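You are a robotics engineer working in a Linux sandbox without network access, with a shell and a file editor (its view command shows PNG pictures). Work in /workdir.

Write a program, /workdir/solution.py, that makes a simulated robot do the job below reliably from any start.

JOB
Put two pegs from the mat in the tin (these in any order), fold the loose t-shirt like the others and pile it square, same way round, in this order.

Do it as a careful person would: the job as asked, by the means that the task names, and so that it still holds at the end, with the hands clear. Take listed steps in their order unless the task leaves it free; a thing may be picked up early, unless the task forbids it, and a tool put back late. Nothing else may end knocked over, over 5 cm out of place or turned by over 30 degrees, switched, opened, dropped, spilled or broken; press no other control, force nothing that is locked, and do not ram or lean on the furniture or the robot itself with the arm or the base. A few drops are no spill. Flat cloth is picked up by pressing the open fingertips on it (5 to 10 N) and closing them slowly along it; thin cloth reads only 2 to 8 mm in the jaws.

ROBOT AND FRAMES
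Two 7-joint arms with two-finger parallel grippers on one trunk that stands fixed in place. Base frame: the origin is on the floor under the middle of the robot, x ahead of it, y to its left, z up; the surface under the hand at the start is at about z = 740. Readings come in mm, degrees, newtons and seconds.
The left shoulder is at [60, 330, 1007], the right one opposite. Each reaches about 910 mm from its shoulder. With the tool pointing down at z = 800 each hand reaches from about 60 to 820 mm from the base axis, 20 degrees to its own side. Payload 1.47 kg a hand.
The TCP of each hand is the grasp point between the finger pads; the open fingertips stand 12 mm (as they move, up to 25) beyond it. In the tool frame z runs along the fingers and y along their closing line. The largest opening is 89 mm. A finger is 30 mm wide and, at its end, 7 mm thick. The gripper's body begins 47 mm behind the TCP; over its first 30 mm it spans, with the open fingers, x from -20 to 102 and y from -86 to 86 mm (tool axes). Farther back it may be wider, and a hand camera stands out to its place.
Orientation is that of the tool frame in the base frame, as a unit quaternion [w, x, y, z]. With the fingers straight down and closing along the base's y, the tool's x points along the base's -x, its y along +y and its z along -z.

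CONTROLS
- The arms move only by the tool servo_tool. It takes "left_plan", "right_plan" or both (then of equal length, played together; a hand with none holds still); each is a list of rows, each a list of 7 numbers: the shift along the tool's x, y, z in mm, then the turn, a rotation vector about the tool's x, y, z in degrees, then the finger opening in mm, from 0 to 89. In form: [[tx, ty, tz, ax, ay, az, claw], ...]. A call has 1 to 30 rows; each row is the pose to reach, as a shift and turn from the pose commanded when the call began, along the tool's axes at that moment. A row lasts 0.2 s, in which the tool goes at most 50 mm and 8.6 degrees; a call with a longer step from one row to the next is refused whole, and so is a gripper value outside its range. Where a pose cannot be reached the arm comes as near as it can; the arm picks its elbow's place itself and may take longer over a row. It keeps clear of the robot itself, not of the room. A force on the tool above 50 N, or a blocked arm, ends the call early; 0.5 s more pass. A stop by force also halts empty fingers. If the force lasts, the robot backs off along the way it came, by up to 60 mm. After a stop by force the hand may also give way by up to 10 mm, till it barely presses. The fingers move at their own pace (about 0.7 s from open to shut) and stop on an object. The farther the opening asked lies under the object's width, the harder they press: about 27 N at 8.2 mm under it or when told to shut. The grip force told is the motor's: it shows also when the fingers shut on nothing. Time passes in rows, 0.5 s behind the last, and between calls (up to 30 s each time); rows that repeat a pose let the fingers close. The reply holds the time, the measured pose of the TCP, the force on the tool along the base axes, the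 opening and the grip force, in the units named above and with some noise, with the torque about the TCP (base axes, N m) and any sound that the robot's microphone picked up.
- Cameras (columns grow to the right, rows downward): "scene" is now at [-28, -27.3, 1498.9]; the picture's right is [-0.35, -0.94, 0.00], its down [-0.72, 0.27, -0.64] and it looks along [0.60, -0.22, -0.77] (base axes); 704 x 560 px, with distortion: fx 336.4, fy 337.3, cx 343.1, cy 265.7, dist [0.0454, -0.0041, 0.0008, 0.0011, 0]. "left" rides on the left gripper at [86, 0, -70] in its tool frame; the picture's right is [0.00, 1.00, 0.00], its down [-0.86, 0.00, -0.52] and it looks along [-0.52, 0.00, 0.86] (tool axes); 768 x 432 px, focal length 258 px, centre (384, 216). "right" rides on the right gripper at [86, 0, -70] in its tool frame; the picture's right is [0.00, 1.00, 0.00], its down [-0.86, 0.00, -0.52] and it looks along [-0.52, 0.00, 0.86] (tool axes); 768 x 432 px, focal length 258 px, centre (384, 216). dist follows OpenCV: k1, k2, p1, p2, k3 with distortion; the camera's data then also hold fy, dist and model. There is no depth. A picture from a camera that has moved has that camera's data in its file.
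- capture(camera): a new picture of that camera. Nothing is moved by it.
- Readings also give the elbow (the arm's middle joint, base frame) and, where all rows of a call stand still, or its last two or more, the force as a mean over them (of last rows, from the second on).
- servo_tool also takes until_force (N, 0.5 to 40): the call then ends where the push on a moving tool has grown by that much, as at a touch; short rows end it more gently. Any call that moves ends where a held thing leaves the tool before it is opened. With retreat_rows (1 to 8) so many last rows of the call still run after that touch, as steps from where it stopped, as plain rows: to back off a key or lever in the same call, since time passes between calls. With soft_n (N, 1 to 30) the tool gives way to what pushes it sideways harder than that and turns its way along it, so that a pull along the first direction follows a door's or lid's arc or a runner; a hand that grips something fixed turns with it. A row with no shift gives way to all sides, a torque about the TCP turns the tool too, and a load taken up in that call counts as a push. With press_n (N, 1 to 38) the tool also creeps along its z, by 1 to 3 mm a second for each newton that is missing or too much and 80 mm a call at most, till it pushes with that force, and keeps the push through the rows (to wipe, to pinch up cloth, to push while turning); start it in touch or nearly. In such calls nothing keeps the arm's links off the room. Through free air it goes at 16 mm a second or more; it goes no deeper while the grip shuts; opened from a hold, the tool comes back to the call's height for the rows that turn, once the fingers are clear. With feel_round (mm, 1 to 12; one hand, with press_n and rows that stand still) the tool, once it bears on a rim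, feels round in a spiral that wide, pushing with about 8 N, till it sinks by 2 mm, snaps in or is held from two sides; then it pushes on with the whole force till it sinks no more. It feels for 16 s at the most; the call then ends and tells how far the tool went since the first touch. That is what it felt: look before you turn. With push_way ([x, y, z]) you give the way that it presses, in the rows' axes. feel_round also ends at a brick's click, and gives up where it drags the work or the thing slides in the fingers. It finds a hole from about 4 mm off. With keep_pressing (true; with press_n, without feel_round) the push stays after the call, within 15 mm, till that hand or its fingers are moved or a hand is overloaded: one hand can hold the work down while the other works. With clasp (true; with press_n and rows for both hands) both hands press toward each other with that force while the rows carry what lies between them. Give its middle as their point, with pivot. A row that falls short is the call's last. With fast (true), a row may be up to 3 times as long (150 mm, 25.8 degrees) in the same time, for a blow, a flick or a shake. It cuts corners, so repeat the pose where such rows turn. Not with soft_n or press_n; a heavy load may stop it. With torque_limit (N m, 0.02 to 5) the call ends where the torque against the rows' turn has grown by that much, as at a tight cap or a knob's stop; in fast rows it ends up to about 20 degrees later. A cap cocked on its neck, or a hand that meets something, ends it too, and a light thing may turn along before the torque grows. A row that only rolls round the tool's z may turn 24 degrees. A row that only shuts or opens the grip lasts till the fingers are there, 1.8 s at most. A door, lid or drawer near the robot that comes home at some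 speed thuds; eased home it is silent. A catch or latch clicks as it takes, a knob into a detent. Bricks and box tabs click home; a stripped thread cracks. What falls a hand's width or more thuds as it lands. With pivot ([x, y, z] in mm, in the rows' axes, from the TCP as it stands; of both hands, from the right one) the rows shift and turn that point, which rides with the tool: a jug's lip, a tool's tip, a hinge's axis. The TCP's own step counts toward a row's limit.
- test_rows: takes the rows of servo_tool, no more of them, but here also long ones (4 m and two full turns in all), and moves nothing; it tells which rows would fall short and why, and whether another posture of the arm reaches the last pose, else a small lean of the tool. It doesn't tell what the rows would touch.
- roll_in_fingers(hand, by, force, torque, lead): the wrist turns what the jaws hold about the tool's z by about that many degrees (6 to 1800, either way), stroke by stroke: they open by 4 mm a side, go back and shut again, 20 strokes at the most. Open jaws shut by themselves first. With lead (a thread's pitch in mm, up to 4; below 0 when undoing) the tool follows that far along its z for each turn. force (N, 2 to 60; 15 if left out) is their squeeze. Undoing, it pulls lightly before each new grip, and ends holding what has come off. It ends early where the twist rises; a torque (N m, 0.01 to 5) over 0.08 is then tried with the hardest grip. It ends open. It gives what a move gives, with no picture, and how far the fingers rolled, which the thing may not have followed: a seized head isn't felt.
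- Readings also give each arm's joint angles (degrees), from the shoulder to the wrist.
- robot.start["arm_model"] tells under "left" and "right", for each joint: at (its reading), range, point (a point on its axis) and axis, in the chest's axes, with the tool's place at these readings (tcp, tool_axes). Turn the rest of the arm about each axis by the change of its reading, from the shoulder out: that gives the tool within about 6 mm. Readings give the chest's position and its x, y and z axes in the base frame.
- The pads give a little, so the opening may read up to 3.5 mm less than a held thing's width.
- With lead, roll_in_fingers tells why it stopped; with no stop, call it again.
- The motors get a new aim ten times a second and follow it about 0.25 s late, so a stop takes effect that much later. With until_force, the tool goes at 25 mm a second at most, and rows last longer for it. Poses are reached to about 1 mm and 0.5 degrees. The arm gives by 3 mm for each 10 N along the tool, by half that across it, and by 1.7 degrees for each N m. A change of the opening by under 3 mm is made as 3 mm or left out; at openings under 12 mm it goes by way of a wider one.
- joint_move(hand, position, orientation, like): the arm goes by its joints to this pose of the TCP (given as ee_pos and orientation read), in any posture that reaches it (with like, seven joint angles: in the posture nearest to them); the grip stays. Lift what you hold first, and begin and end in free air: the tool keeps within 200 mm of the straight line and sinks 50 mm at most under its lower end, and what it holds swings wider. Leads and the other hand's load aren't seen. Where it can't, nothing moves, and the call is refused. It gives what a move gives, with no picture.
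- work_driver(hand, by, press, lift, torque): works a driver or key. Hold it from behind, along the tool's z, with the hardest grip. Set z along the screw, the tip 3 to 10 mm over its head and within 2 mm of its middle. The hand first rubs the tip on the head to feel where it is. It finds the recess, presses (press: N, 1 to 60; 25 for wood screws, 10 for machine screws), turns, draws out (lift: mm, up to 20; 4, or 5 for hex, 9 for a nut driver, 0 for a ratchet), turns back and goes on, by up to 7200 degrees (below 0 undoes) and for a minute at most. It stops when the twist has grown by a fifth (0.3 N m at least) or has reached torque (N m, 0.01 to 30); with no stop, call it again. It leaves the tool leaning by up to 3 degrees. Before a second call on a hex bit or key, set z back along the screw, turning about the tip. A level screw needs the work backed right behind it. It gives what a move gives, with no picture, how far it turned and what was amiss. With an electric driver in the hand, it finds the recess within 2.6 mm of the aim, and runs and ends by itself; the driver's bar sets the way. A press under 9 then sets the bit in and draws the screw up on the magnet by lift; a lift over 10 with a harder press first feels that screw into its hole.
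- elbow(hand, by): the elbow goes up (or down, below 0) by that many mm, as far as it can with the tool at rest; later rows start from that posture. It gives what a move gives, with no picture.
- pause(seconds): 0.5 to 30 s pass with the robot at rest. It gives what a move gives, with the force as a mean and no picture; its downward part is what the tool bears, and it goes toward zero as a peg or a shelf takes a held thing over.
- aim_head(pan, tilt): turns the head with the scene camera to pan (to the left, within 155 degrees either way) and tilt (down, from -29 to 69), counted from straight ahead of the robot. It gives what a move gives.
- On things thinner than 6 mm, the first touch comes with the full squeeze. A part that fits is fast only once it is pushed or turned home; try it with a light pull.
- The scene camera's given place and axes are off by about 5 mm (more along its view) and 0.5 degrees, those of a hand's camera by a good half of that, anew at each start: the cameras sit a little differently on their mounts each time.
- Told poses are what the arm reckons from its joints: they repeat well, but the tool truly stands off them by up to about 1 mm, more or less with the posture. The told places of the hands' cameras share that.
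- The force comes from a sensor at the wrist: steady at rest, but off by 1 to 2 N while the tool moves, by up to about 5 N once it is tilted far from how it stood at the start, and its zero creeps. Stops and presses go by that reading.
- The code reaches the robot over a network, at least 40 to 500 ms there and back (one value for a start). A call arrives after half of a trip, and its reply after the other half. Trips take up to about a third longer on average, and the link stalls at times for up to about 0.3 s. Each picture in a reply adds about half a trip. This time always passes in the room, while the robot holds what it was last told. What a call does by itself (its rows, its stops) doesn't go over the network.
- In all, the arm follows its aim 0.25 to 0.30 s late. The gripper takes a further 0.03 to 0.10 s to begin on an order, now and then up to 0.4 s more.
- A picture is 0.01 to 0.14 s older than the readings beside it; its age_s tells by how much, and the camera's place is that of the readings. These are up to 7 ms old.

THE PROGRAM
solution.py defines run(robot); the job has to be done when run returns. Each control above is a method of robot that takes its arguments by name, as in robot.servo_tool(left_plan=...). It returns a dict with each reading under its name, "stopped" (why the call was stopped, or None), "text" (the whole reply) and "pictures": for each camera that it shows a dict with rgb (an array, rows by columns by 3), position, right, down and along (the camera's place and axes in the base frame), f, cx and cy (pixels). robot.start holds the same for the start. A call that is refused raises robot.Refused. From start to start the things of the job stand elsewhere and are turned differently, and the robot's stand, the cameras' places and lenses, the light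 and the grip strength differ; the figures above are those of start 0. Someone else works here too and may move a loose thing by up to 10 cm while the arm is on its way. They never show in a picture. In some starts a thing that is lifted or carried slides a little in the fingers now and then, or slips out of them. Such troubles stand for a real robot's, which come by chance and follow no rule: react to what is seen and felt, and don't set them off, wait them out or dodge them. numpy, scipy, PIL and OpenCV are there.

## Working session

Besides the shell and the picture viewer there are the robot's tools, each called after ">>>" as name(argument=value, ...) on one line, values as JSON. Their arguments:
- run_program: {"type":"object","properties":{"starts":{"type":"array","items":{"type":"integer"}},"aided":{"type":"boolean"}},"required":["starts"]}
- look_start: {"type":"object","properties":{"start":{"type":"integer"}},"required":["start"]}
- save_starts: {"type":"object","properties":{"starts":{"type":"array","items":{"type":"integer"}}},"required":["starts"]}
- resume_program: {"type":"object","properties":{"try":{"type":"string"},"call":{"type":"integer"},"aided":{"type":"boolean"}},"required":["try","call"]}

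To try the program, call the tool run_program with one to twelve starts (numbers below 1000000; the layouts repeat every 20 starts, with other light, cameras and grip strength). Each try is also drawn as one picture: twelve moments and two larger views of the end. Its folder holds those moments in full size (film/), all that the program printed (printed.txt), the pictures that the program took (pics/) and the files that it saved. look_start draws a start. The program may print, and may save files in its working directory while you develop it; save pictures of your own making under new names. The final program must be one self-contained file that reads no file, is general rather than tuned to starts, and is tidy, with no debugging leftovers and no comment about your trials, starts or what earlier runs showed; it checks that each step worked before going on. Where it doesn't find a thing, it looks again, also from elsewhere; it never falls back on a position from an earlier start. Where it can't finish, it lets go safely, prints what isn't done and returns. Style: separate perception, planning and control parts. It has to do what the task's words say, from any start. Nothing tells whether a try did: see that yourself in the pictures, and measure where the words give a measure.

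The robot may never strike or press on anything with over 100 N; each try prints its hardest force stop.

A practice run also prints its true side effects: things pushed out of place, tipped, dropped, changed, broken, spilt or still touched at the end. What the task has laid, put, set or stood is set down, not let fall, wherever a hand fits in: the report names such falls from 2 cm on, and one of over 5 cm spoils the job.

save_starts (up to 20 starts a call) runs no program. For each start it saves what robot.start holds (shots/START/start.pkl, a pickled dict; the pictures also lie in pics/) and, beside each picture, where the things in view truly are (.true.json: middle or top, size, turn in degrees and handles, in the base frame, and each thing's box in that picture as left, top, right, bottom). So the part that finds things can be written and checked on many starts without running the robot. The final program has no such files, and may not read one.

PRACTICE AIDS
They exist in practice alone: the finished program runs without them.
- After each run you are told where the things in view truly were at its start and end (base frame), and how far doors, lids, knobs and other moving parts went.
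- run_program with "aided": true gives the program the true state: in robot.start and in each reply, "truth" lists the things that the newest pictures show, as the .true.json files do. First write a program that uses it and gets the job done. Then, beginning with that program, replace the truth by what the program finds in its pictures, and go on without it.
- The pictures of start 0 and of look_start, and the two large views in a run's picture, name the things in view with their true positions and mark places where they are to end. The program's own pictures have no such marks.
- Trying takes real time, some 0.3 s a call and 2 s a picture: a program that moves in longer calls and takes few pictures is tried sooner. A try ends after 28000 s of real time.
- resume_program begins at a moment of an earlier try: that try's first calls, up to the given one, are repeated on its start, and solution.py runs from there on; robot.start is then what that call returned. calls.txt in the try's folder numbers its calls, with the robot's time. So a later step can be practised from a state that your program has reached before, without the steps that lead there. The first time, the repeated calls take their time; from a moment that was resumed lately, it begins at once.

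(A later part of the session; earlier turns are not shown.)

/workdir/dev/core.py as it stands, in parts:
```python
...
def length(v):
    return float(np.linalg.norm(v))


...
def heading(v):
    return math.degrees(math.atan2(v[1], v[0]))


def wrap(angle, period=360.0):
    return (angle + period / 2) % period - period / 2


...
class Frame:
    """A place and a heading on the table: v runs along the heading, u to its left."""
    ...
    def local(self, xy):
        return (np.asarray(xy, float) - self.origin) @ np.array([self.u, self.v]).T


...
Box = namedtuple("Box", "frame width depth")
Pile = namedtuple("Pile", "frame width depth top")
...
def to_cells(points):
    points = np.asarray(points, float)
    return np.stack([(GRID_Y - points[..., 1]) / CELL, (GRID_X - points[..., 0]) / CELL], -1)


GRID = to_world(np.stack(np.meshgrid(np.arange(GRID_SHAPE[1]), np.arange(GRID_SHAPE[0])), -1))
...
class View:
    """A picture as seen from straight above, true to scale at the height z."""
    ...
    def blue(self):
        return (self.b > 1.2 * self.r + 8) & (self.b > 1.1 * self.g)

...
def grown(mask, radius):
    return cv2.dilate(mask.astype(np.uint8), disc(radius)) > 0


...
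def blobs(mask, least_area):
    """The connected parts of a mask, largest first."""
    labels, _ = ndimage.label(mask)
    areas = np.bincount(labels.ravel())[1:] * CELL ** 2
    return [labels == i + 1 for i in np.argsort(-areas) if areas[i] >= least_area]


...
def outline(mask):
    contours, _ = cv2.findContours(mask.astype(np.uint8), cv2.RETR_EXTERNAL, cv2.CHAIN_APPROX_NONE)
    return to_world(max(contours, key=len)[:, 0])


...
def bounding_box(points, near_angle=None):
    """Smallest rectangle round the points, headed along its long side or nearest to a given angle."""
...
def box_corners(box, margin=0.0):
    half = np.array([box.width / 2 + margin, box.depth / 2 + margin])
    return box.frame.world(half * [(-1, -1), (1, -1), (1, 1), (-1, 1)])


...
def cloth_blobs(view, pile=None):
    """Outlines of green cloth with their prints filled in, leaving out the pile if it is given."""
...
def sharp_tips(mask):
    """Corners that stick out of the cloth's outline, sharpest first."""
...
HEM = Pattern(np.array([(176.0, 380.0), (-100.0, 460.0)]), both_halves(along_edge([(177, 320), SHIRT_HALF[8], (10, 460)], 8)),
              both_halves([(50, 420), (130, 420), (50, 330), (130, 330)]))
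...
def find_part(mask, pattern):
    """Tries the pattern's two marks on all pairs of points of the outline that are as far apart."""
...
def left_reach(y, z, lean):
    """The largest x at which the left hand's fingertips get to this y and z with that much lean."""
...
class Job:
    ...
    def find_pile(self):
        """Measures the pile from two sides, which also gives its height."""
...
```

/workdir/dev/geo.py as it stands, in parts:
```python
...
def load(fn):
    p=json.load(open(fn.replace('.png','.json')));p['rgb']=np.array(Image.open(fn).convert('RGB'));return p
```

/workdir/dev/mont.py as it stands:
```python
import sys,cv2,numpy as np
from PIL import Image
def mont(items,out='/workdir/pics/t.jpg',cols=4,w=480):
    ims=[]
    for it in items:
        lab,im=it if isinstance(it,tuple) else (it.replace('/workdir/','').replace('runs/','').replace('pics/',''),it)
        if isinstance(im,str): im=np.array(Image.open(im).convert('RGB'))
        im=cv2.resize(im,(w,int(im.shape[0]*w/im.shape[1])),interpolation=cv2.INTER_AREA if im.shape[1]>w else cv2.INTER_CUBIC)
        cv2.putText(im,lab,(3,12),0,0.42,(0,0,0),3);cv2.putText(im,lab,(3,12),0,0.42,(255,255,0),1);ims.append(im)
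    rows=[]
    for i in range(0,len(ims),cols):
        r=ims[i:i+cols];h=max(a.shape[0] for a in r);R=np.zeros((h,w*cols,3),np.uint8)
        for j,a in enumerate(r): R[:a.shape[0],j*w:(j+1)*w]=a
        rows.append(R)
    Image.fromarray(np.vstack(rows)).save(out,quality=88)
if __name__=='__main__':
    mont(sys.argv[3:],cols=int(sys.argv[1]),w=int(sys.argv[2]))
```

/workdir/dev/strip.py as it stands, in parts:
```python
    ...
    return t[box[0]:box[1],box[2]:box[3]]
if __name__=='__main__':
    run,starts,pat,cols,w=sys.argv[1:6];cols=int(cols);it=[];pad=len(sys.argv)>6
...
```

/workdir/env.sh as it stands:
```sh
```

View /workdir/pics/t.jpg

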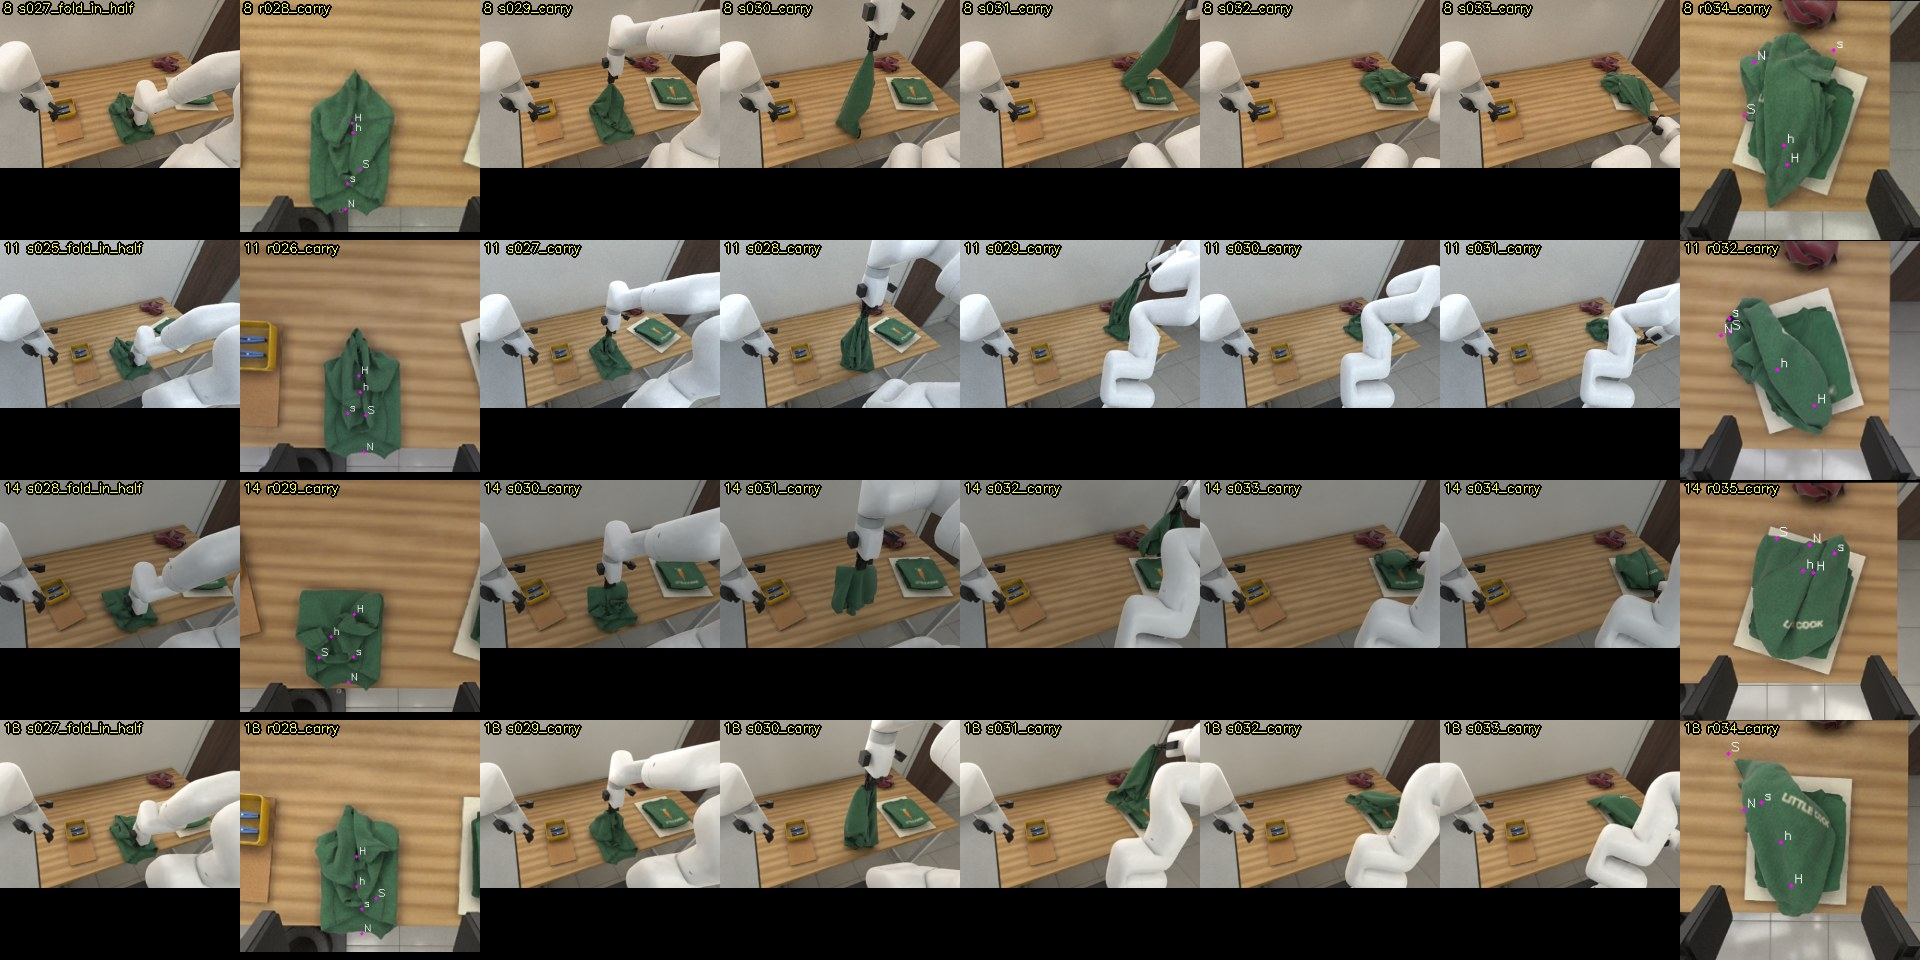

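```bash
cd /workdir && . ./env.sh && cat runs/011_start16/log.txt | cut -c1-330 | tail -40; python3 -c "
import json,glob
for t in json.load(open('runs/011_start16/r002_find_pile.json'))['all']: print(t)
"
```

```text
[6|4.0|c1] joint l [400,90,1000] gap 88.7 F [0.1,-0.3,-0.1] q [36,-11,0,124,0,68,-10]; 
[12|7.4|c2] joint r [380,-400,1200] gap 88.7 F [-0.3,0.0,0.3] q [-19,-49,0,129,10,70,-20]; 
[14|8.6|c3] find_pile 3 fast l [400,90,1000] gap 88.7 F [0.0,-0.2,0.0] q [36,-11,0,124,0,68,-10]; r [380,-400,1201] gap 88.7 F [0.1,0.1,0.3] q [-19,-49,0,129,10,70,-20]; 
[16|8.6|c4]   pic r001_find_pile [[444, -360, 742], [519, -342, 741], [541, -463, 741], [463, -292, 743], [615, -418, 741]] 0.17 867.0
[16|8.6|c4]   = find_tin (F(606,-39,-2.4),141.8,128.1)
[16|8.6|c4]   = find_motif [503.9, -822.4]
[16|8.6|c4]   = find_folded ((F(523,-814,11.7),227.4,233.3),[503.9, -822.4, 785.0])
[20|10.7|c5] find_pile 6 fast r [447,-814,1056] gap 88.7 F [0.4,-0.1,0.6] q [-26,20,-42,90,44,68,-79]; 
[21|10.7|c6]   pic r002_find_pile [[444, -360, 742], [519, -342, 741], [541, -463, 741], [463, -292, 743], [615, -418, 741]] 0.17 867.0
[21|10.7|c6]   = find_motif [502.5, -830.5]
[21|10.7|c6]   = find_folded ((F(525,-833,12.9),206.4,230.7),[502.5, -830.5, 785.0])
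[21|10.7|c6]   = crossing [504.3, -830.7, 775.0]
[24|12.2|c7]  3 fast r [457,-832,1177] gap 88.7 F [-0.3,0.0,0.8] q [-37,27,-40,60,46,87,-69]; 
[25|12.2|c8]   pic r003_ [[444, -360, 742], [519, -342, 741], [541, -463, 741], [463, -292, 743], [615, -418, 741]] 0.17 867.0
[25|12.2|c8] BOARD (F(532,-827,11.2),246.1,306.0) [('folde', [527.0, -830.0, 779.0], -78.0), ('folde', [538.0, -817.0, 758.0], -80.0), ('cream', [532.0, -826.0, 744.0], -79.0)]
[28|14.0|c9]  4 fast r [383,-856,842] gap 88.7 F [-0.4,0.0,0.2] q [-32,40,-39,91,42,60,-97]; 
[31|15.2|c10]  3 r [384,-857,767] gap 88.7 F [-0.2,-0.1,0.3] q [-35,47,-34,92,47,52,-101]; 
[35|16.8|c11]  5 press_n r [384,-857,761] gap 89.3 F [-1.7,3.4,12.4] q [-35,48,-33,92,47,52,-101]; 
[44|19.1|c12]  9 press_n r [412,-802,759] gap 90.0 F [-1.4,-3.8,10.2] q [-30,42,-31,100,45,47,-109]; 
[48|20.2|c13]  2 r [413,-798,830] gap 88.7 F [0.1,-0.2,0.7] q [-28,35,-34,99,38,55,-104]; 
[48|20.2|c13] WANT F(552,-737,23.2)
[51|22.0|c14]  6 fast r [484,-736,1178] gap 88.7 F [0.0,0.0,0.4] q [-16,9,-41,83,33,74,-61]; 
[53|22.0|c15]   pic r004_ [[444, -360, 742], [519, -342, 741], [541, -463, 741], [463, -292, 743], [615, -418, 741]] 0.17 867.0
[53|22.0|c15] BOARD None [('folde', [564.0, -770.0, 779.0], -78.0), ('folde', [574.0, -758.0, 758.0], -81.0), ('cream', [568.0, -766.0, 744.0], -79.0)]
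[53|22.0|c15] Traceback (most recent call last):
  File "/workdir/dev/spy.py", line 62, in main
    try: fn(spy,core)
         ~~^^^^^^^^^^
  File "solution.py", line 37, in exp
    b=drag(b,Frame(b.frame.origin+(20,90),b.frame.angle+12),N,end);b=drag(b,home,N,end)
                                                                     ~~~~^^^^^^^^^^^^^^
  File "solution.py", line 11, in drag
    f=b.frame;v=end*(b.depth/2-4)
      ^^^^^^^
AttributeError: 'NoneType' object has no attribute 'frame'

[53|22.0|c15] END
{'name': 'peg', 'centre': [503.0, -19.0, 756.0], 'size': [74.0, 18.0, 16.0], 'yaw': -78.0, 'tilt': 0, 'foot_top_z': [748.0, 764.0]}
{'name': 'tin', 'top': [612.0, -23.0, 752.0], 'size': [110.0, 110.0], 'yaw': -92.0}
{'name': 'peg', 'centre': [443.0, -17.0, 756.0], 'size': [74.0, 18.0, 16.0], 'yaw': -103.0, 'tilt': 0, 'foot_top_z': [748.0, 764.0]}
{'name': 'green t-shirt', 'centre': [524.0, -365.0, 775.0], 'corners': [[416.0, -297.0, 744.0], [496.0, -465.0, 746.0], [622.0, -430.0, 750.0], [562.0, -280.0, 750.0]], 'top_z': 867.0, 'own_corners': [[444.0, -360.0, 742.0], [519.0, -342.0, 741.0], [541.0, -463.0, 741.0], [463.0, -292.0, 743.0]], 'lies_open': 0.17, 'neck': [615.0, -418.0, 741.0]}
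{'name': 'folded green t-shirt', 'centre': [527.0, -830.0, 779.0], 'size': [215.0, 244.0, 21.0], 'yaw': -78.0, 'tilt': 0, 'foot_top_z': [769.0, 789.0]}
{'name': 'folded green t-shirt', 'centre': [538.0, -817.0, 758.0], 'size': [215.0, 244.0, 21.0], 'yaw': -80.0, 'tilt': 0, 'foot_top_z': [746.0, 770.0]}
{'name': 'mat', 'centre': [543.0, -20.0, 744.0], 'size': [140.0, 280.0, 8.0], 'yaw': -92.0, 'tilt': 0, 'foot_top_z': [740.0, 748.0]}
{'name': 'cream linen board', 'centre': [532.0, -826.0, 744.0], 'size': [250.0, 310.0, 8.0], 'yaw': -79.0, 'tilt': 0, 'foot_top_z': [740.0, 748.0]}
{'name': 'tin', 'centre': [612.0, -23.0, 768.0], 'size': [120.0, 120.0, 40.0], 'yaw': -92.0, 'tilt': 0, 'foot_top_z': [748.0, 788.0]}
```

```bash
cd /workdir && . ./env.sh && python3 dev/strip.py 008 8,9,10,11,12,13,14,15,16,17,18,19 'r0.*(spread)' 8 240 pad; nproc; free -g
```

```text
2
               total        used        free      shared  buff/cache   available
Mem:               3           0           3           0           0           3
Swap:              0           0           0
```

View /workdir/pics/t.jpg

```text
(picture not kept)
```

```bash
cd /workdir && . ./env.sh && cat env.sh && cat > tmp/lay.py <<'E'
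import json,glob,numpy as np
from core import *
def things(s):
    d={}
    for f in glob.glob(f'/workdir/shots/{s}/pics/*.true.json'):
        for t in json.load(open(f))['things']:
            if 'size' in t and 'centre' in t: d[(t['name'],t['centre'][2])]=t
    return d
def box(t): return Box(Frame(t['centre'][:2],t['yaw']+90),t['size'][0],t['size'][1])
if __name__=='__main__':
  for s in range(20):
    d=things(s);o=[s]
    for (n,z),t in sorted(d.items()):
        c=box_corners(box(t))
        if n=='tin': o+=['tin',t['centre'][:2],int(wrap(t['yaw']+90)),'R',c[np.argsort(c[:,1])[:2]].astype(int).tolist()]
        if n=='mat': o+=['matR',c[np.argsort(c[:,1])[:2]].astype(int).tolist()]
        if 'board' in n: b=box(t);o+=['board',t['centre'][:2],int(b.frame.angle),'L',c[np.argsort(-c[:,1])[:2]].astype(int).tolist()]
        if 'folded' in n and 'b' in dir(): o+=[b.frame.local(t['centre'][:2]).round().astype(int).tolist()]
    print(str(o).replace("'",'').replace('.0','').replace(', ',',')) 
  for z in (765,790,900,1007):
    print(z,[[int(left_reach(y,z,l)) for l in (30,42,50,60,70,80)] for y in (-170,-235,-290)])
E
python3 tmp/lay.py
```

```text
[0,matR,[[412,-105],[692,-96]],tin,[620,-28],2,R,[[562,-90],[682,-85]]]
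[1,matR,[[584,-139],[324,-34]],tin,[546,-48],-22,R,[[579,-126],[467,-81]]]
[2,matR,[[419,-184],[699,-169]],tin,[626,-103],3,R,[[569,-166],[689,-159]]]
[3,matR,[[653,-88],[375,-54]],tin,[592,-11],-7,R,[[644,-77],[525,-63]]]
[4,matR,[[387,-174],[319,-51]],tin,[537,-11],29,R,[[513,-92],[618,-34]]]
[5,matR,[[622,-60],[343,-36]],tin,[558,15],-5,R,[[612,-50],[492,-39]]]
[6,matR,[[406,-145],[684,-111]],tin,[606,-51],7,R,[[553,-117],[672,-103]]]
[7,matR,[[402,-66],[679,-27]],tin,[601,32],8,R,[[549,-35],[668,-19]]]
[8,matR,[[390,-42],[670,-42]],tin,[600,28],0,R,[[540,-32],[660,-32]]]
[9,board,[493,-765],-6,L,[[351,-624],[660,-656]],[-3,4],[-3,-5],matR,[[629,-180],[364,-89]],tin,[586,-92],-19,R,[[623,-168],[509,-129]]]
[10,matR,[[370,-93],[649,-69]],tin,[574,-6],5,R,[[519,-71],[639,-60]]]
[11,board,[512,-792],18,L,[[620,-625],[325,-721]],[7,8],[-3,-5],matR,[[621,-148],[341,-139]],tin,[554,-77],-2,R,[[611,-139],[491,-134]]]
[12,matR,[[354,-118],[630,-69]],tin,[549,-13],10,R,[[500,-82],[618,-61]]]
[13,board,[571,-765],-1,L,[[418,-637],[728,-642]],[1,3],[-2,-6],matR,[[382,-183],[662,-178]],tin,[591,-110],1,R,[[532,-171],[652,-168]]]
[14,matR,[[436,-101],[709,-38]],tin,[626,14],13,R,[[581,-57],[697,-30]]]
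[15,matR,[[607,-106],[338,-29]],tin,[559,-20],-16,R,[[600,-94],[484,-61]]]
[16,matR,[[680,-94],[400,-85]],tin,[612,-23],-2,R,[[669,-85],[549,-80]]]
[17,matR,[[437,-173],[708,-101]],tin,[623,-52],15,R,[[580,-125],[696,-94]]]
[18,board,[469,-751],-2,L,[[318,-620],[628,-631]],[0,3],[-2,-6],matR,[[624,-137],[345,-118]],tin,[560,-63],-4,R,[[615,-127],[495,-118]]]
[19,matR,[[640,-103],[362,-73]],tin,[578,-26],-6,R,[[631,-91],[512,-79]]]
765 [[710, 750, 760, 760, 760, 760], [655, 700, 715, 720, 710, 710], [600, 645, 665, 670, 660, 660]]
790 [[710, 755, 760, 760, 760, 760], [655, 700, 720, 730, 720, 720], [600, 650, 670, 680, 670, 665]]
900 [[705, 755, 760, 760, 760, 760], [650, 705, 730, 750, 755, 745], [590, 650, 680, 700, 705, 695]]
1007 [[670, 735, 760, 760, 760, 760], [610, 680, 715, 745, 760, 760], [550, 625, 665, 700, 715, 715]]
```

```bash
cd /workdir && . ./env.sh && cat > tmp/lay2.py <<'E'
import json,glob,numpy as np,pickle
from core import *
def box(t): return Box(Frame(t['centre'][:2],t['yaw']+90),t['size'][0],t['size'][1])
L={}
for s in range(20):
    for f in sorted(glob.glob(f'/workdir/runs/0*_start{s}/r*find_pile.json')):
        a=json.load(open(f)).get('all')
        if a and any('board' in t['name'] for t in a):
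            b=[box(t) for t in a if 'board' in t['name']][0];c=box_corners(b)
            print(s,b.frame.origin,int(b.frame.angle),c[np.argsort(-c[:,1])[:2]].astype(int).tolist(),[(b.frame.local(t['centre'][:2]).round().tolist(),wrap(t['yaw']+90-b.frame.angle)) for t in a if 'folded' in t['name']]);break
    else: print(s,'?')
E
python3 tmp/lay2.py; grep -n "" runs/008_start19/log.txt | cut -c1-260 | sed -n 1,45p
```

```text
0 [ 551. -729.] 10 [[681, -578], [376, -632]] [([-3.0, -6.0], 2.0), ([8.0, 7.0], -1.0)]
1 [ 483. -777.] -6 [[341, -636], [650, -668]] [([-3.0, -6.0], 2.0), ([-3.0, 3.0], -1.0)]
2 [ 534. -805.] 13 [[656, -648], [354, -718]] [([-3.0, -6.0], 1.0), ([8.0, 7.0], -2.0)]
3 [ 495. -802.] 14 [[615, -643], [314, -718]] [([-4.0, -6.0], 2.0), ([7.0, 7.0], -1.0)]
4 [ 515. -730.] 7 [[653, -587], [345, -624]] [([-3.0, -5.0], 1.0), ([6.0, 8.0], -2.0)]
5 [ 500. -803.] -15 [[382, -642], [682, -722]] [([-3.0, -5.0], 2.0), ([-3.0, 5.0], -1.0)]
6 [ 574. -828.] 2 [[724, -697], [414, -708]] [([-3.0, -6.0], 1.0), ([3.0, 4.0], -1.0)]
7 [ 498. -762.] -23 [[404, -586], [689, -707]] [([-2.0, -6.0], 1.0), ([4.0, 3.0], -2.0)]
8 [ 515. -797.] -19 [[409, -628], [702, -729]] [([-3.0, -5.0], 1.0), ([0.0, 4.0], -1.0)]
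9 [ 493. -765.] -6 [[351, -624], [660, -656]] [([-3.0, -5.0], 1.0), ([-3.0, 4.0], -1.0)]
10 [ 490. -765.] 13 [[612, -608], [310, -678]] [([-3.0, -6.0], 1.0), ([8.0, 7.0], -1.0)]
11 [ 512. -792.] 18 [[620, -625], [325, -721]] [([-3.0, -5.0], 1.0), ([7.0, 8.0], -2.0)]
12 [ 525. -816.] 15 [[642, -655], [342, -735]] [([-3.0, -6.0], 1.0), ([7.0, 7.0], -2.0)]
13 [ 571. -765.] -1 [[418, -637], [728, -642]] [([-2.0, -6.0], 1.0), ([1.0, 3.0], -1.0)]
14 [ 495. -775.] -17 [[383, -610], [679, -700]] [([-3.0, -5.0], 1.0), ([-1.0, 3.0], -2.0)]
15 [ 551. -782.] 6 [[692, -641], [383, -673]] [([-2.0, -5.0], 1.0), ([6.0, 8.0], -1.0)]
16 [ 532. -826.] 11 [[660, -673], [355, -732]] [([-3.0, -6.0], 1.0), ([8.0, 8.0], -1.0)]
17 [ 512. -765.] 11 [[640, -612], [335, -671]] [([-3.0, -6.0], 1.0), ([8.0, 8.0], -1.0)]
18 [ 469. -751.] -2 [[318, -620], [628, -631]] [([-2.0, -6.0], 1.0), ([0.0, 3.0], -2.0)]
19 [ 533. -821.] 12 [[658, -666], [355, -730]] [([-3.0, -6.0], 1.0), ([8.0, 8.0], -2.0)]
1:[0|0.0|c0] ('lift', 35, 'two', 50, (44, 2, 60, 65))
2:[4|3.9|c1] joint l [400,90,1000] gap 88.8 F [0.1,0.2,-0.4] q [35,-11,0,123,0,68,-10]; 
3:[8|8.2|c2] joint r [380,-400,1200] gap 88.8 F [-0.1,-0.1,0.0] q [-18,-48,0,129,10,70,-19]; 
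4:[10|10.2|c3] put_pegs 6 fast l [431,-30,1037] gap 88.8 F [0.0,0.1,-0.3] q [33,-7,19,121,-29,49,68]; 
5:[12|10.2|c4]   pic l001_put_pegs [[444, -360, 742], [519, -342, 741], [541, -463, 741], [463, -292, 743], [615, -418, 741]] 0.17 867.0
6:[12|10.2|c4]   = find_tin (F(581,-26,-5.7),122.8,125.2)
7:[12|10.2|c4]   = find_pegs ((F(414,-8,71.6),19.7,73.5),(F(474,-15,98.1),19.0,70.2))
8:[15|13.2|c5] put_pegs.take_peg 8 fast l [413,-8,845] gap 88.8 F [0.1,0.2,0.2] q [27,14,17,122,-6,45,-60]; 
9:[17|13.2|c6]   pic l002_take_peg [[444, -360, 742], [519, -342, 741], [541, -463, 741], [463, -292, 743], [615, -418, 741]] 0.17 867.0
10:[17|13.2|c6]   = find_pegs ((F(466,-19,98.1),24.1,74.7),(F(409,-14,74.1),18.5,73.2))
11:[20|15.5|c7] put_pegs.take_peg 5 l [409,-14,792] gap 38.0 F [0.1,0.1,0.1] q [29,20,16,124,-9,37,-55]; 
12:[21|16.8|c8] put_pegs.take_peg 7 until_force l [409,-14,789] gap 38.0 F [0.1,-0.1,0.7] q [29,20,16,124,-9,37,-55]; stopped in row 3 (left hand): the force on the tool changed by as much as was asked; the c
13:[21|16.8|c8] PRINT Trying a peg again: a finger came down on something
14:[23|18.4|c9] put_pegs 3 l [409,-14,850] gap 41.2 F [-0.1,0.1,-0.1] q [27,13,18,122,-6,45,-57]; 
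15:[27|20.9|c10] put_pegs 8 fast l [432,-31,1035] gap 88.5 F [0.2,-0.1,-0.3] q [34,-6,18,121,-30,49,68]; 
16:[29|20.9|c11]   pic l003_put_pegs [[444, -360, 742], [519, -342, 741], [541, -463, 741], [463, -292, 743], [615, -418, 741]] 0.17 867.0
17:[29|20.9|c11]   = find_tin (F(582,-26,-5.9),122.9,125.7)
18:[29|20.9|c11]   = find_pegs ()
19:[31|23.1|c12] put_pegs 4 fast l [561,-150,1056] gap 88.5 F [0.2,0.1,0.3] q [38,30,18,72,-37,64,64]; 
20:[33|23.1|c13]   pic l004_put_pegs [[444, -360, 742], [519, -342, 741], [541, -463, 741], [463, -292, 743], [615, -418, 741]] 0.17 867.0
21:[33|23.1|c13]   = find_tin None
22:[33|23.1|c13]   = find_pegs ()
23:[35|25.5|c14] put_pegs 4 fast l [411,100,1054] gap 88.5 F [-0.2,0.1,-0.3] q [30,-30,10,140,-20,47,51]; 
24:[37|25.5|c15]   pic l005_put_pegs [[444, -360, 742], [519, -342, 741], [541, -463, 741], [463, -292, 743], [615, -418, 741]] 0.17 867.0
25:[37|25.5|c15]   = find_tin (F(581,-22,-5.7),125.4,127.2)
26:[37|25.5|c15]   = find_pegs ()
27:[40|27.9|c16] put_pegs 5 fast l [412,-200,1057] gap 88.5 F [0.0,-0.3,-0.3] q [43,23,29,82,-42,70,82]; 
28:[41|27.9|c17]   pic l006_put_pegs [[444, -360, 742], [519, -342, 741], [541, -463, 741], [463, -292, 743], [615, -418, 741]] 0.17 867.0
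29:[42|27.9|c17]   = find_tin (F(581,-30,-5.7),131.6,125.2)
30:[42|27.9|c17]   = find_pegs ()
31:[44|30.1|c18] put_pegs 4 fast l [432,-30,1036] gap 88.5 F [-0.2,-0.4,-0.2] q [27,-7,24,121,-28,49,67]; 
32:[45|30.1|c19]   pic l007_put_pegs [[444, -360, 742], [519, -342, 741], [541, -463, 741], [463, -292, 743], [615, -418, 741]] 0.17 867.0
33:[45|30.1|c19]   = find_tin (F(582,-26,-5.7),122.8,125.2)
34:[45|30.1|c19]   = find_pegs ()
35:[47|32.2|c20] put_pegs 4 fast l [563,-150,1056] gap 88.5 F [-0.3,0.0,-0.4] q [34,31,24,71,-41,66,66]; 
36:[49|32.2|c21]   pic l008_put_pegs [[444, -360, 742], [519, -342, 741], [541, -463, 741], [463, -292, 743], [615, -418, 741]] 0.17 867.0
37:[49|32.2|c21]   = find_tin None
38:[49|32.2|c21]   = find_pegs ()
39:[51|34.6|c22] put_pegs 4 fast l [412,99,1056] gap 88.5 F [0.2,-0.2,-0.2] q [25,-30,14,140,-16,46,48]; 
40:[53|34.6|c23]   pic l009_put_pegs [[444, -360, 742], [519, -342, 741], [541, -463, 741], [463, -292, 743], [615, -418, 741]] 0.17 867.0
41:[53|34.6|c23]   = find_tin (F(581,-22,-5.7),125.4,127.6)
42:[53|34.6|c23]   = find_pegs ()
43:[55|37.0|c24] put_pegs 5 fast l [411,-200,1055] gap 88.5 F [0.0,0.1,-0.5] q [38,24,36,83,-45,72,83]; 
44:[57|37.0|c25]   pic l010_put_pegs [[444, -360, 742], [519, -342, 741], [541, -463, 741], [463, -292, 743], [615, -418, 741]] 0.17 867.0
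45:[57|37.0|c25]   = find_tin (F(581,-30,-5.7),131.8,126.0)
```

```bash
cd /workdir && . ./env.sh && python3 - <<'E'
from core import *
from geo import load
from mont import mont
import glob
it=[]
for n in ('l001_put_pegs','l002_take_peg','l003_put_pegs','l004_put_pegs'):
    p=load(f'runs/008_start19/{n}.png');it.append((n,p['rgb']))
    v=View(p,762);print(n,[ (t['centre'],t['yaw']) for t in p['all'] if t['name']=='peg'], [int(b.sum()*4) for b in blobs(grown(v.blue(),4),300)], [(bounding_box(GRID[b&v.blue()])[1:]) for b in blobs(grown(v.blue(),4),300)])
mont(it,cols=2,w=768)
E
grep -h "until_force" runs/00[678]_start*/log.txt | grep peg | cut -c1-120 | awk '{print $2,$6,$10}' | head -70 | column -c 200
```

```text
l001_put_pegs [([409.0, -8.0, 756.0], -107.0), ([469.0, -14.0, 756.0], -82.0)] [1804, 1692] [(19.708751678466797, 73.46746063232422), (18.970563888549805, 70.16510009765625)]
l002_take_peg [([409.0, -8.0, 756.0], -107.0), ([469.0, -14.0, 756.0], -82.0)] [2176, 1700] [(24.061731338500977, 74.6905746459961), (18.483264923095703, 73.15276336669922)]
l003_put_pegs [([432.0, -36.0, 756.0], -106.0), ([469.0, -14.0, 756.0], -82.0)] [3536] [(57.238059997558594, 98.99539947509766)]
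l004_put_pegs [([432.0, -36.0, 756.0], -106.0), ([469.0, -14.0, 756.0], -82.0)] [3560] [(62.0, 76.0)]bash: column: command not found
```

View /workdir/pics/t.jpg

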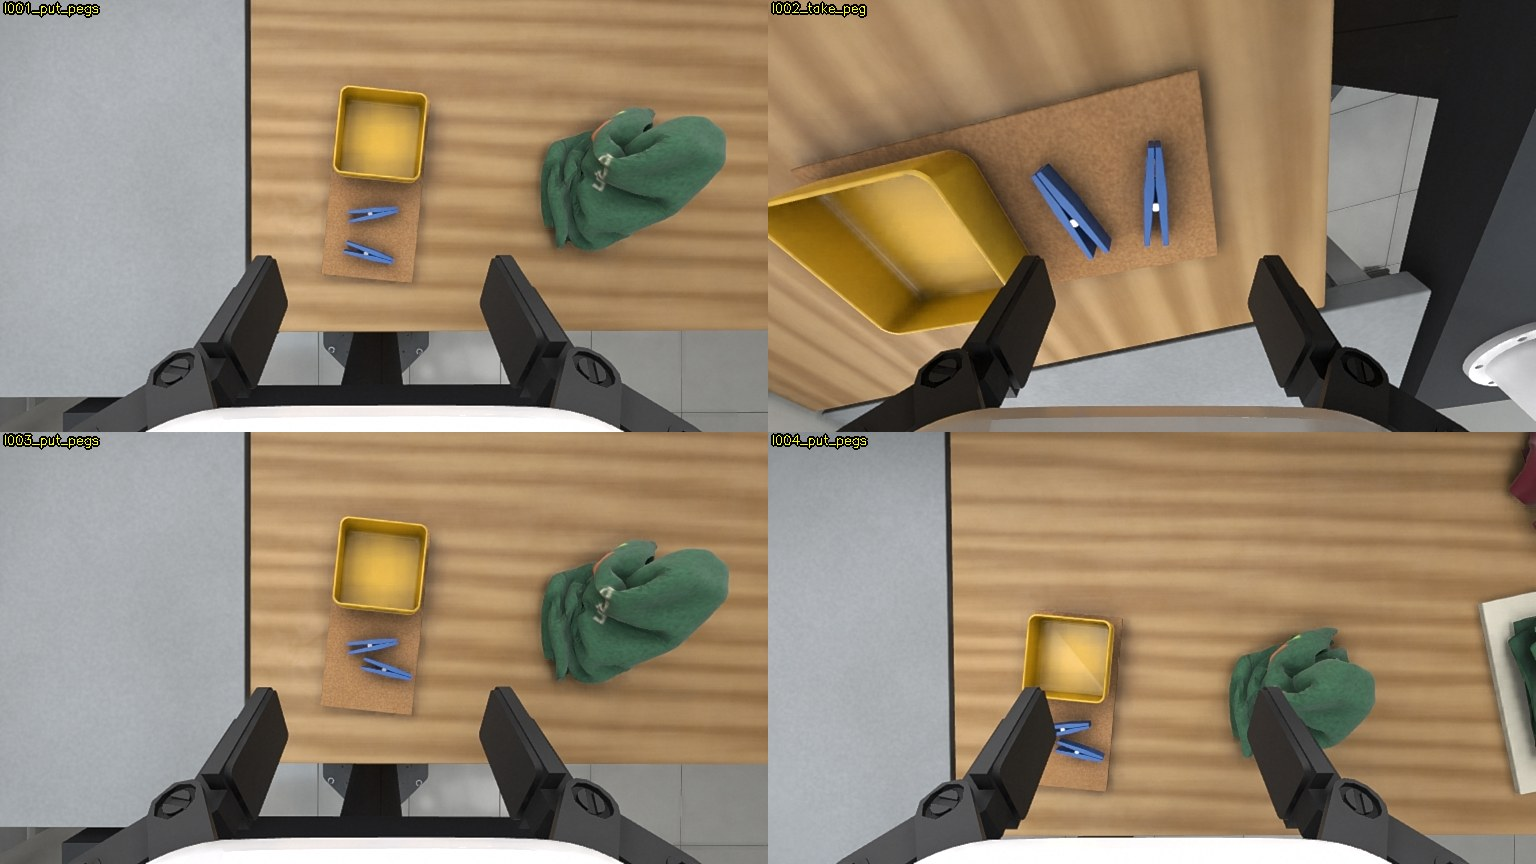

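```bash
cd /workdir && . ./env.sh && cat > tmp/hem.py <<'E'
import glob,json,numpy as np
from core import *
from geo import load
for f in sorted(glob.glob('/workdir/runs/00[78]_start*/r*_spread.png'),key=lambda f:(f.split('_start')[0],int(f.split('_start')[1].split('/')[0]),f)):
    p=load(f);t=p['truth']
    if not t: continue
    v=View(p,744);pile=[x for x in p['all'] if 'folded' in x['name']]
    P=Pile(Frame(pile[0]['centre'][:2],pile[0]['yaw']+90),225,250,789) if pile else None
    m=cloth_blobs(v,P)[0];c=np.array(t['own_corners'])[:,:2];N=np.array(t['neck'][:2])
    e=outline(m);a,b=(e[np.argmax(e@d)] for d in([1,1],[1,-1]))
    true=min(length(a-c[0])+length(b-c[1]),length(a-c[1])+length(b-c[0]))
    if t['lies_open']<0.25:
        tips=sharp_tips(m);print(f[14:-11],'heap',[(int(np.linalg.norm(c-q[0],axis=1).min()),'hHsS'[np.linalg.norm(c-q[0],axis=1).argmin()]) for q in tips[:4]]);continue
    h=find_part(m,HEM)
    print(f[14:-11],t['lies_open'],'T' if true<60 else '-',int(true),'span',int(length(a-b)),'ang',int(heading(a-b)-90),'a',a.astype(int),'err %.1f'%h.error,int(h.frame.angle),'len',int(length(N-c[:2].mean(0))),'hem',int(length(c[0]-c[1])))
E
python3 tmp/hem.py
```

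```text
007_start0/r010 heap [(222, 's'), (427, 's'), (199, 's'), (398, 's')]
007_start0/r019 0.67 - 598 span 352 ang -18 a [ 590 -110] err 5.7 -178 len 350 hem 278
007_start0/r023 0.62 - 235 span 330 ang 6 a [ 602 -122] err 4.9 7 len 191 hem 337
007_start0/r024 0.61 - 233 span 318 ang 6 a [ 602 -134] err 5.6 8 len 193 hem 335
007_start0/r028 0.57 - 193 span 298 ang 7 a [ 622 -158] err 5.2 -81 len 237 hem 297
007_start0/r032 0.6 - 113 span 296 ang 0 a [ 656 -172] err 4.6 -83 len 275 hem 295
007_start0/r040 0.64 - 499 span 363 ang 14 a [ 546 -158] err 4.1 -179 len 423 hem 309
007_start0/r048 0.54 - 585 span 352 ang -1 a [ 538 -278] err 3.7 -179 len 400 hem 240
007_start1/r010 heap [(257, 's'), (469, 's'), (251, 's'), (459, 's')]
007_start1/r018 0.28 - 1404 span 203 ang -7 a [ 612 -704] err 12.9 114 len 138 hem 262
007_start1/r026 0.44 - 524 span 385 ang 23 a [ 376 -152] err 4.9 -174 len 379 hem 266
007_start1/r034 0.49 - 259 span 383 ang 18 a [ 386 -170] err 5.2 178 len 374 hem 228
007_start1/r042 0.63 - 566 span 341 ang 19 a [ 516 -214] err 5.4 179 len 315 hem 236
007_start2/r010 heap [(242, 's'), (301, 's'), (503, 's'), (467, 's')]
007_start2/r019 heap [(778, 'h'), (755, 'h'), (978, 'h'), (995, 'h')]Traceback (most recent call last):
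  File "/workdir/tmp/hem.py", line 9, in <module>
    m=cloth_blobs(v,P)[0];c=np.array(t['own_corners'])[:,:2];N=np.array(t['neck'][:2])
      ~~~~~~~~~~~~~~~~^^^
IndexError: list index out of range
```

```bash
cd /workdir && . ./env.sh && sed -i 's/00\[78\]_start/008_start/' tmp/hem.py && python3 tmp/hem.py
```

```text
008_start8/r010 heap [(252, 'S'), (474, 'S'), (461, 'S'), (313, 'S')]
008_start8/r017 0.68 T 16 span 332 ang -3 a [ 654 -212] err 3.3 -2 len 201 hem 318
008_start8/r020 0.95 T 6 span 328 ang 0 a [ 770 -166] err 3.0 0 len 471 hem 323
008_start9/r010 heap [(245, 'S'), (260, 'S'), (469, 'S'), (400, 'S')]
008_start9/r017 0.68 T 29 span 344 ang 1 a [ 632 -156] err 1.9 2 len 168 hem 336
008_start9/r020 0.49 - 325 span 36 ang -9 a [ 732 -504] err 6.0 62 len 306 hem 290
008_start9/r027 0.61 - 538 span 251 ang -10 a [ 662 -254] err 5.3 -175 len 323 hem 254
008_start9/r034 0.68 - 980 span 627 ang -6 a [ 672 -278] err 5.3 179 len 391 hem 218
008_start9/r038 0.65 - 66 span 298 ang 10 a [ 612 -170] err 4.1 -178 len 201 hem 286
008_start9/r045 0.65 - 602 span 341 ang -20 a [ 652 -236] err 6.0 -179 len 334 hem 315
008_start10/r010 heap [(296, 's'), (195, 's'), (479, 's'), (423, 's')]
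008_start10/r017 0.7 - 600 span 349 ang -16 a [ 654 -176] err 5.8 84 len 342 hem 270
008_start10/r021 0.65 T 14 span 326 ang 4 a [608 -68] err 3.6 5 len 184 hem 322
008_start10/r028 0.58 - 510 span 250 ang -16 a [ 614 -196] err 5.0 -178 len 329 hem 299
008_start10/r032 0.64 T 15 span 338 ang 2 a [610 -98] err 2.4 3 len 161 hem 339
008_start10/r035 0.9 T 28 span 328 ang -2 a [ 784 -162] err 2.4 0 len 459 hem 333
008_start11/r010 heap [(214, 's'), (501, 's'), (315, 's'), (423, 's')]
008_start11/r017 0.67 T 19 span 337 ang -5 a [ 662 -210] err 2.1 -5 len 180 hem 334
008_start11/r020 0.96 T 28 span 332 ang 0 a [ 730 -192] err 3.2 3 len 452 hem 316
008_start12/r010 heap [(320, 's'), (521, 's'), (249, 's'), (455, 's')]
008_start12/r017 0.71 - 597 span 349 ang -17 a [ 654 -184] err 5.1 84 len 343 hem 281
008_start12/r021 0.64 T 19 span 318 ang 3 a [612 -88] err 3.7 4 len 182 hem 329
008_start12/r028 0.73 T 17 span 334 ang -3 a [ 666 -152] err 2.2 89 len 232 hem 335
008_start12/r035 0.71 - 675 span 341 ang -20 a [ 678 -218] err 5.5 -177 len 383 hem 213
008_start12/r042 0.63 - 568 span 344 ang -17 a [ 630 -234] err 5.4 -178 len 331 hem 334
008_start12/r046 0.64 T 9 span 337 ang 4 a [ 602 -118] err 2.6 5 len 163 hem 346
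008_start13/r010 heap [(233, 'S'), (451, 'S'), (256, 'S'), (402, 'S')]
008_start13/r017 0.69 T 10 span 334 ang -4 a [ 646 -236] err 1.9 -3 len 185 hem 340
008_start13/r020 0.9 T 11 span 316 ang 0 a [ 714 -234] err 3.2 4 len 447 hem 312
008_start14/r011 heap [(245, 'S'), (457, 'S'), (273, 'S'), (418, 'S')]
008_start14/r018 0.65 T 18 span 334 ang 0 a [ 620 -162] err 2.8 0 len 156 hem 329
008_start14/r021 0.92 T 6 span 330 ang -1 a [ 776 -160] err 2.7 0 len 469 hem 326
008_start15/r010 heap [(275, 'S'), (248, 'S'), (484, 'S'), (405, 'S')]
008_start15/r017 heap [(248, 's'), (270, 's'), (471, 's'), (420, 's')]
008_start15/r024 0.59 - 583 span 346 ang -22 a [ 626 -250] err 5.6 178 len 332 hem 308
008_start15/r031 0.7 - 637 span 345 ang -18 a [ 646 -236] err 5.7 -175 len 363 hem 293
008_start15/r035 0.64 T 19 span 333 ang 5 a [610 -98] err 3.9 7 len 194 hem 326
008_start15/r040 heap [(306, 's'), (533, 's'), (339, 's'), (491, 's')]
008_start16/r010 heap [(321, 's'), (268, 's'), (524, 's'), (493, 's')]
008_start16/r017 0.7 - 604 span 345 ang -17 a [ 650 -184] err 6.4 -177 len 349 hem 268
008_start16/r021 0.64 T 12 span 322 ang 2 a [614 -82] err 4.0 3 len 186 hem 319
008_start16/r028 0.73 T 19 span 336 ang -4 a [ 658 -158] err 2.6 88 len 228 hem 323
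008_start16/r035 0.7 - 651 span 248 ang -15 a [ 656 -238] err 6.0 92 len 390 hem 205
008_start16/r042 0.64 - 570 span 339 ang -18 a [ 632 -238] err 5.6 -178 len 332 hem 343
008_start16/r046 0.63 T 13 span 330 ang 3 a [ 602 -114] err 3.7 4 len 172 hem 336
008_start17/r010 heap [(272, 's'), (473, 's'), (207, 's'), (414, 's')]
008_start17/r017 0.71 - 606 span 348 ang -18 a [ 656 -202] err 6.6 -177 len 347 hem 321
008_start17/r021 0.63 T 21 span 300 ang 3 a [ 620 -118] err 5.2 5 len 184 hem 284
008_start17/r028 0.72 T 49 span 331 ang 4 a [ 628 -160] err 3.1 -89 len 216 hem 309
008_start17/r035 heap [(544, 'h'), (330, 'h'), (318, 'h'), (544, 'h')]
008_start17/r042 0.44 - 357 span 499 ang -22 a [ 534 -138] err 5.9 -19 len 313 hem 263
008_start17/r049 0.38 - 306 span 242 ang -1 a [ 502 -248] err 6.5 179 len 211 hem 56
008_start18/r010 heap [(219, 'S'), (276, 'S'), (477, 'S'), (424, 'S')]
008_start18/r017 0.68 T 11 span 338 ang -4 a [ 658 -234] err 1.8 -4 len 203 hem 339
008_start18/r020 0.96 T 23 span 344 ang 0 a [ 750 -176] err 1.7 3 len 470 hem 337
008_start19/r018 heap [(321, 's'), (536, 's'), (272, 's'), (505, 's')]
008_start19/r025 0.69 - 594 span 357 ang -16 a [ 652 -174] err 5.8 86 len 338 hem 297
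008_start19/r029 0.64 T 19 span 328 ang 3 a [616 -78] err 2.3 4 len 181 hem 318
008_start19/r030 0.64 T 20 span 323 ang 5 a [610 -84] err 2.9 5 len 178 hem 316
008_start19/r033 0.46 - 193 span 28 ang -8 a [ 778 -458] err 5.2 87 len 372 hem 169
008_start19/r040 0.64 - 594 span 350 ang -18 a [ 660 -226] err 5.9 -178 len 327 hem 297
008_start19/r047 0.67 - 605 span 357 ang -19 a [ 652 -220] err 6.1 -177 len 345 hem 298
008_start19/r051 0.63 T 22 span 340 ang 2 a [ 616 -108] err 1.9 4 len 173 hem 324
```

```bash
cd /workdir && . ./env.sh && cat > tmp/heap.py <<'E'
import glob,json,numpy as np
from core import *
from geo import load
from mont import mont
it=[]
for f in sorted(glob.glob('/workdir/runs/008_start*/r*_spread.png'),key=lambda f:(f.split('_start')[0],int(f.split('_start')[1].split('/')[0]),f)):
    p=load(f);t=p['truth']
    if t['lies_open']>0.25: continue
    v=View(p,744);c=np.array(t['own_corners'])[:,:2]
    m=min(cloth_blobs(v),key=lambda b:length(GRID[b].mean(0)-t['centre'][:2]))
    tips=sharp_tips(m);print(f[14:-11],'heap',[(int(np.linalg.norm(c-q[0],axis=1).min()),'hHsS'[np.linalg.norm(c-q[0],axis=1).argmin()]) for q in tips[:4]])
    im=v.rgb.copy()
    for i,q in enumerate(tips[:3]): cv2.putText(im,str(i),tuple(to_cells(q[0]).astype(int).tolist()),0,0.3,(255,255,0),1)
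    for q,l in zip(c,'hHsS'): cv2.circle(im,tuple(to_cells(q).astype(int).tolist()),1,(255,0,255) if l in 'sS' else (0,0,255),-1)
    it.append((f[18:-11],im[160:330,255:425]))
mont(it[:4]+it[-6:],cols=5,w=380)
E
python3 tmp/heap.py
```

```text
008_start8/r010 heap [(83, 's'), (49, 'S'), (12, 's'), (52, 's')]
008_start9/r010 heap [(76, 's'), (57, 'S'), (22, 's'), (60, 's')]
008_start10/r010 heap [(45, 'S'), (45, 's'), (90, 's'), (33, 'h')]
008_start11/r010 heap [(47, 'S'), (83, 's'), (49, 's'), (33, 'h')]
008_start12/r010 heap [(45, 's'), (45, 'S'), (91, 's'), (12, 's')]
008_start13/r010 heap [(88, 's'), (41, 'S'), (15, 's'), (46, 's')]
008_start14/r011 heap [(88, 's'), (43, 'S'), (17, 's'), (48, 's')]
008_start15/r010 heap [(82, 's'), (49, 'S'), (14, 's'), (57, 's')]
008_start15/r017 heap [(17, 'S'), (86, 's'), (16, 's'), (115, 'H')]
008_start15/r040 heap [(89, 'h'), (10, 'h'), (42, 'S'), (91, 's')]
008_start16/r010 heap [(45, 'S'), (45, 's'), (82, 's'), (32, 'h')]
008_start17/r010 heap [(45, 'S'), (13, 's'), (83, 's'), (32, 'h')]
008_start17/r035 heap [(7, 'H'), (74, 'h'), (131, 's'), (75, 's')]
008_start18/r010 heap [(53, 'S'), (78, 's'), (19, 's'), (40, 'h')]
008_start19/r018 heap [(43, 'S'), (43, 's'), (95, 's'), (32, 'h')]
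```

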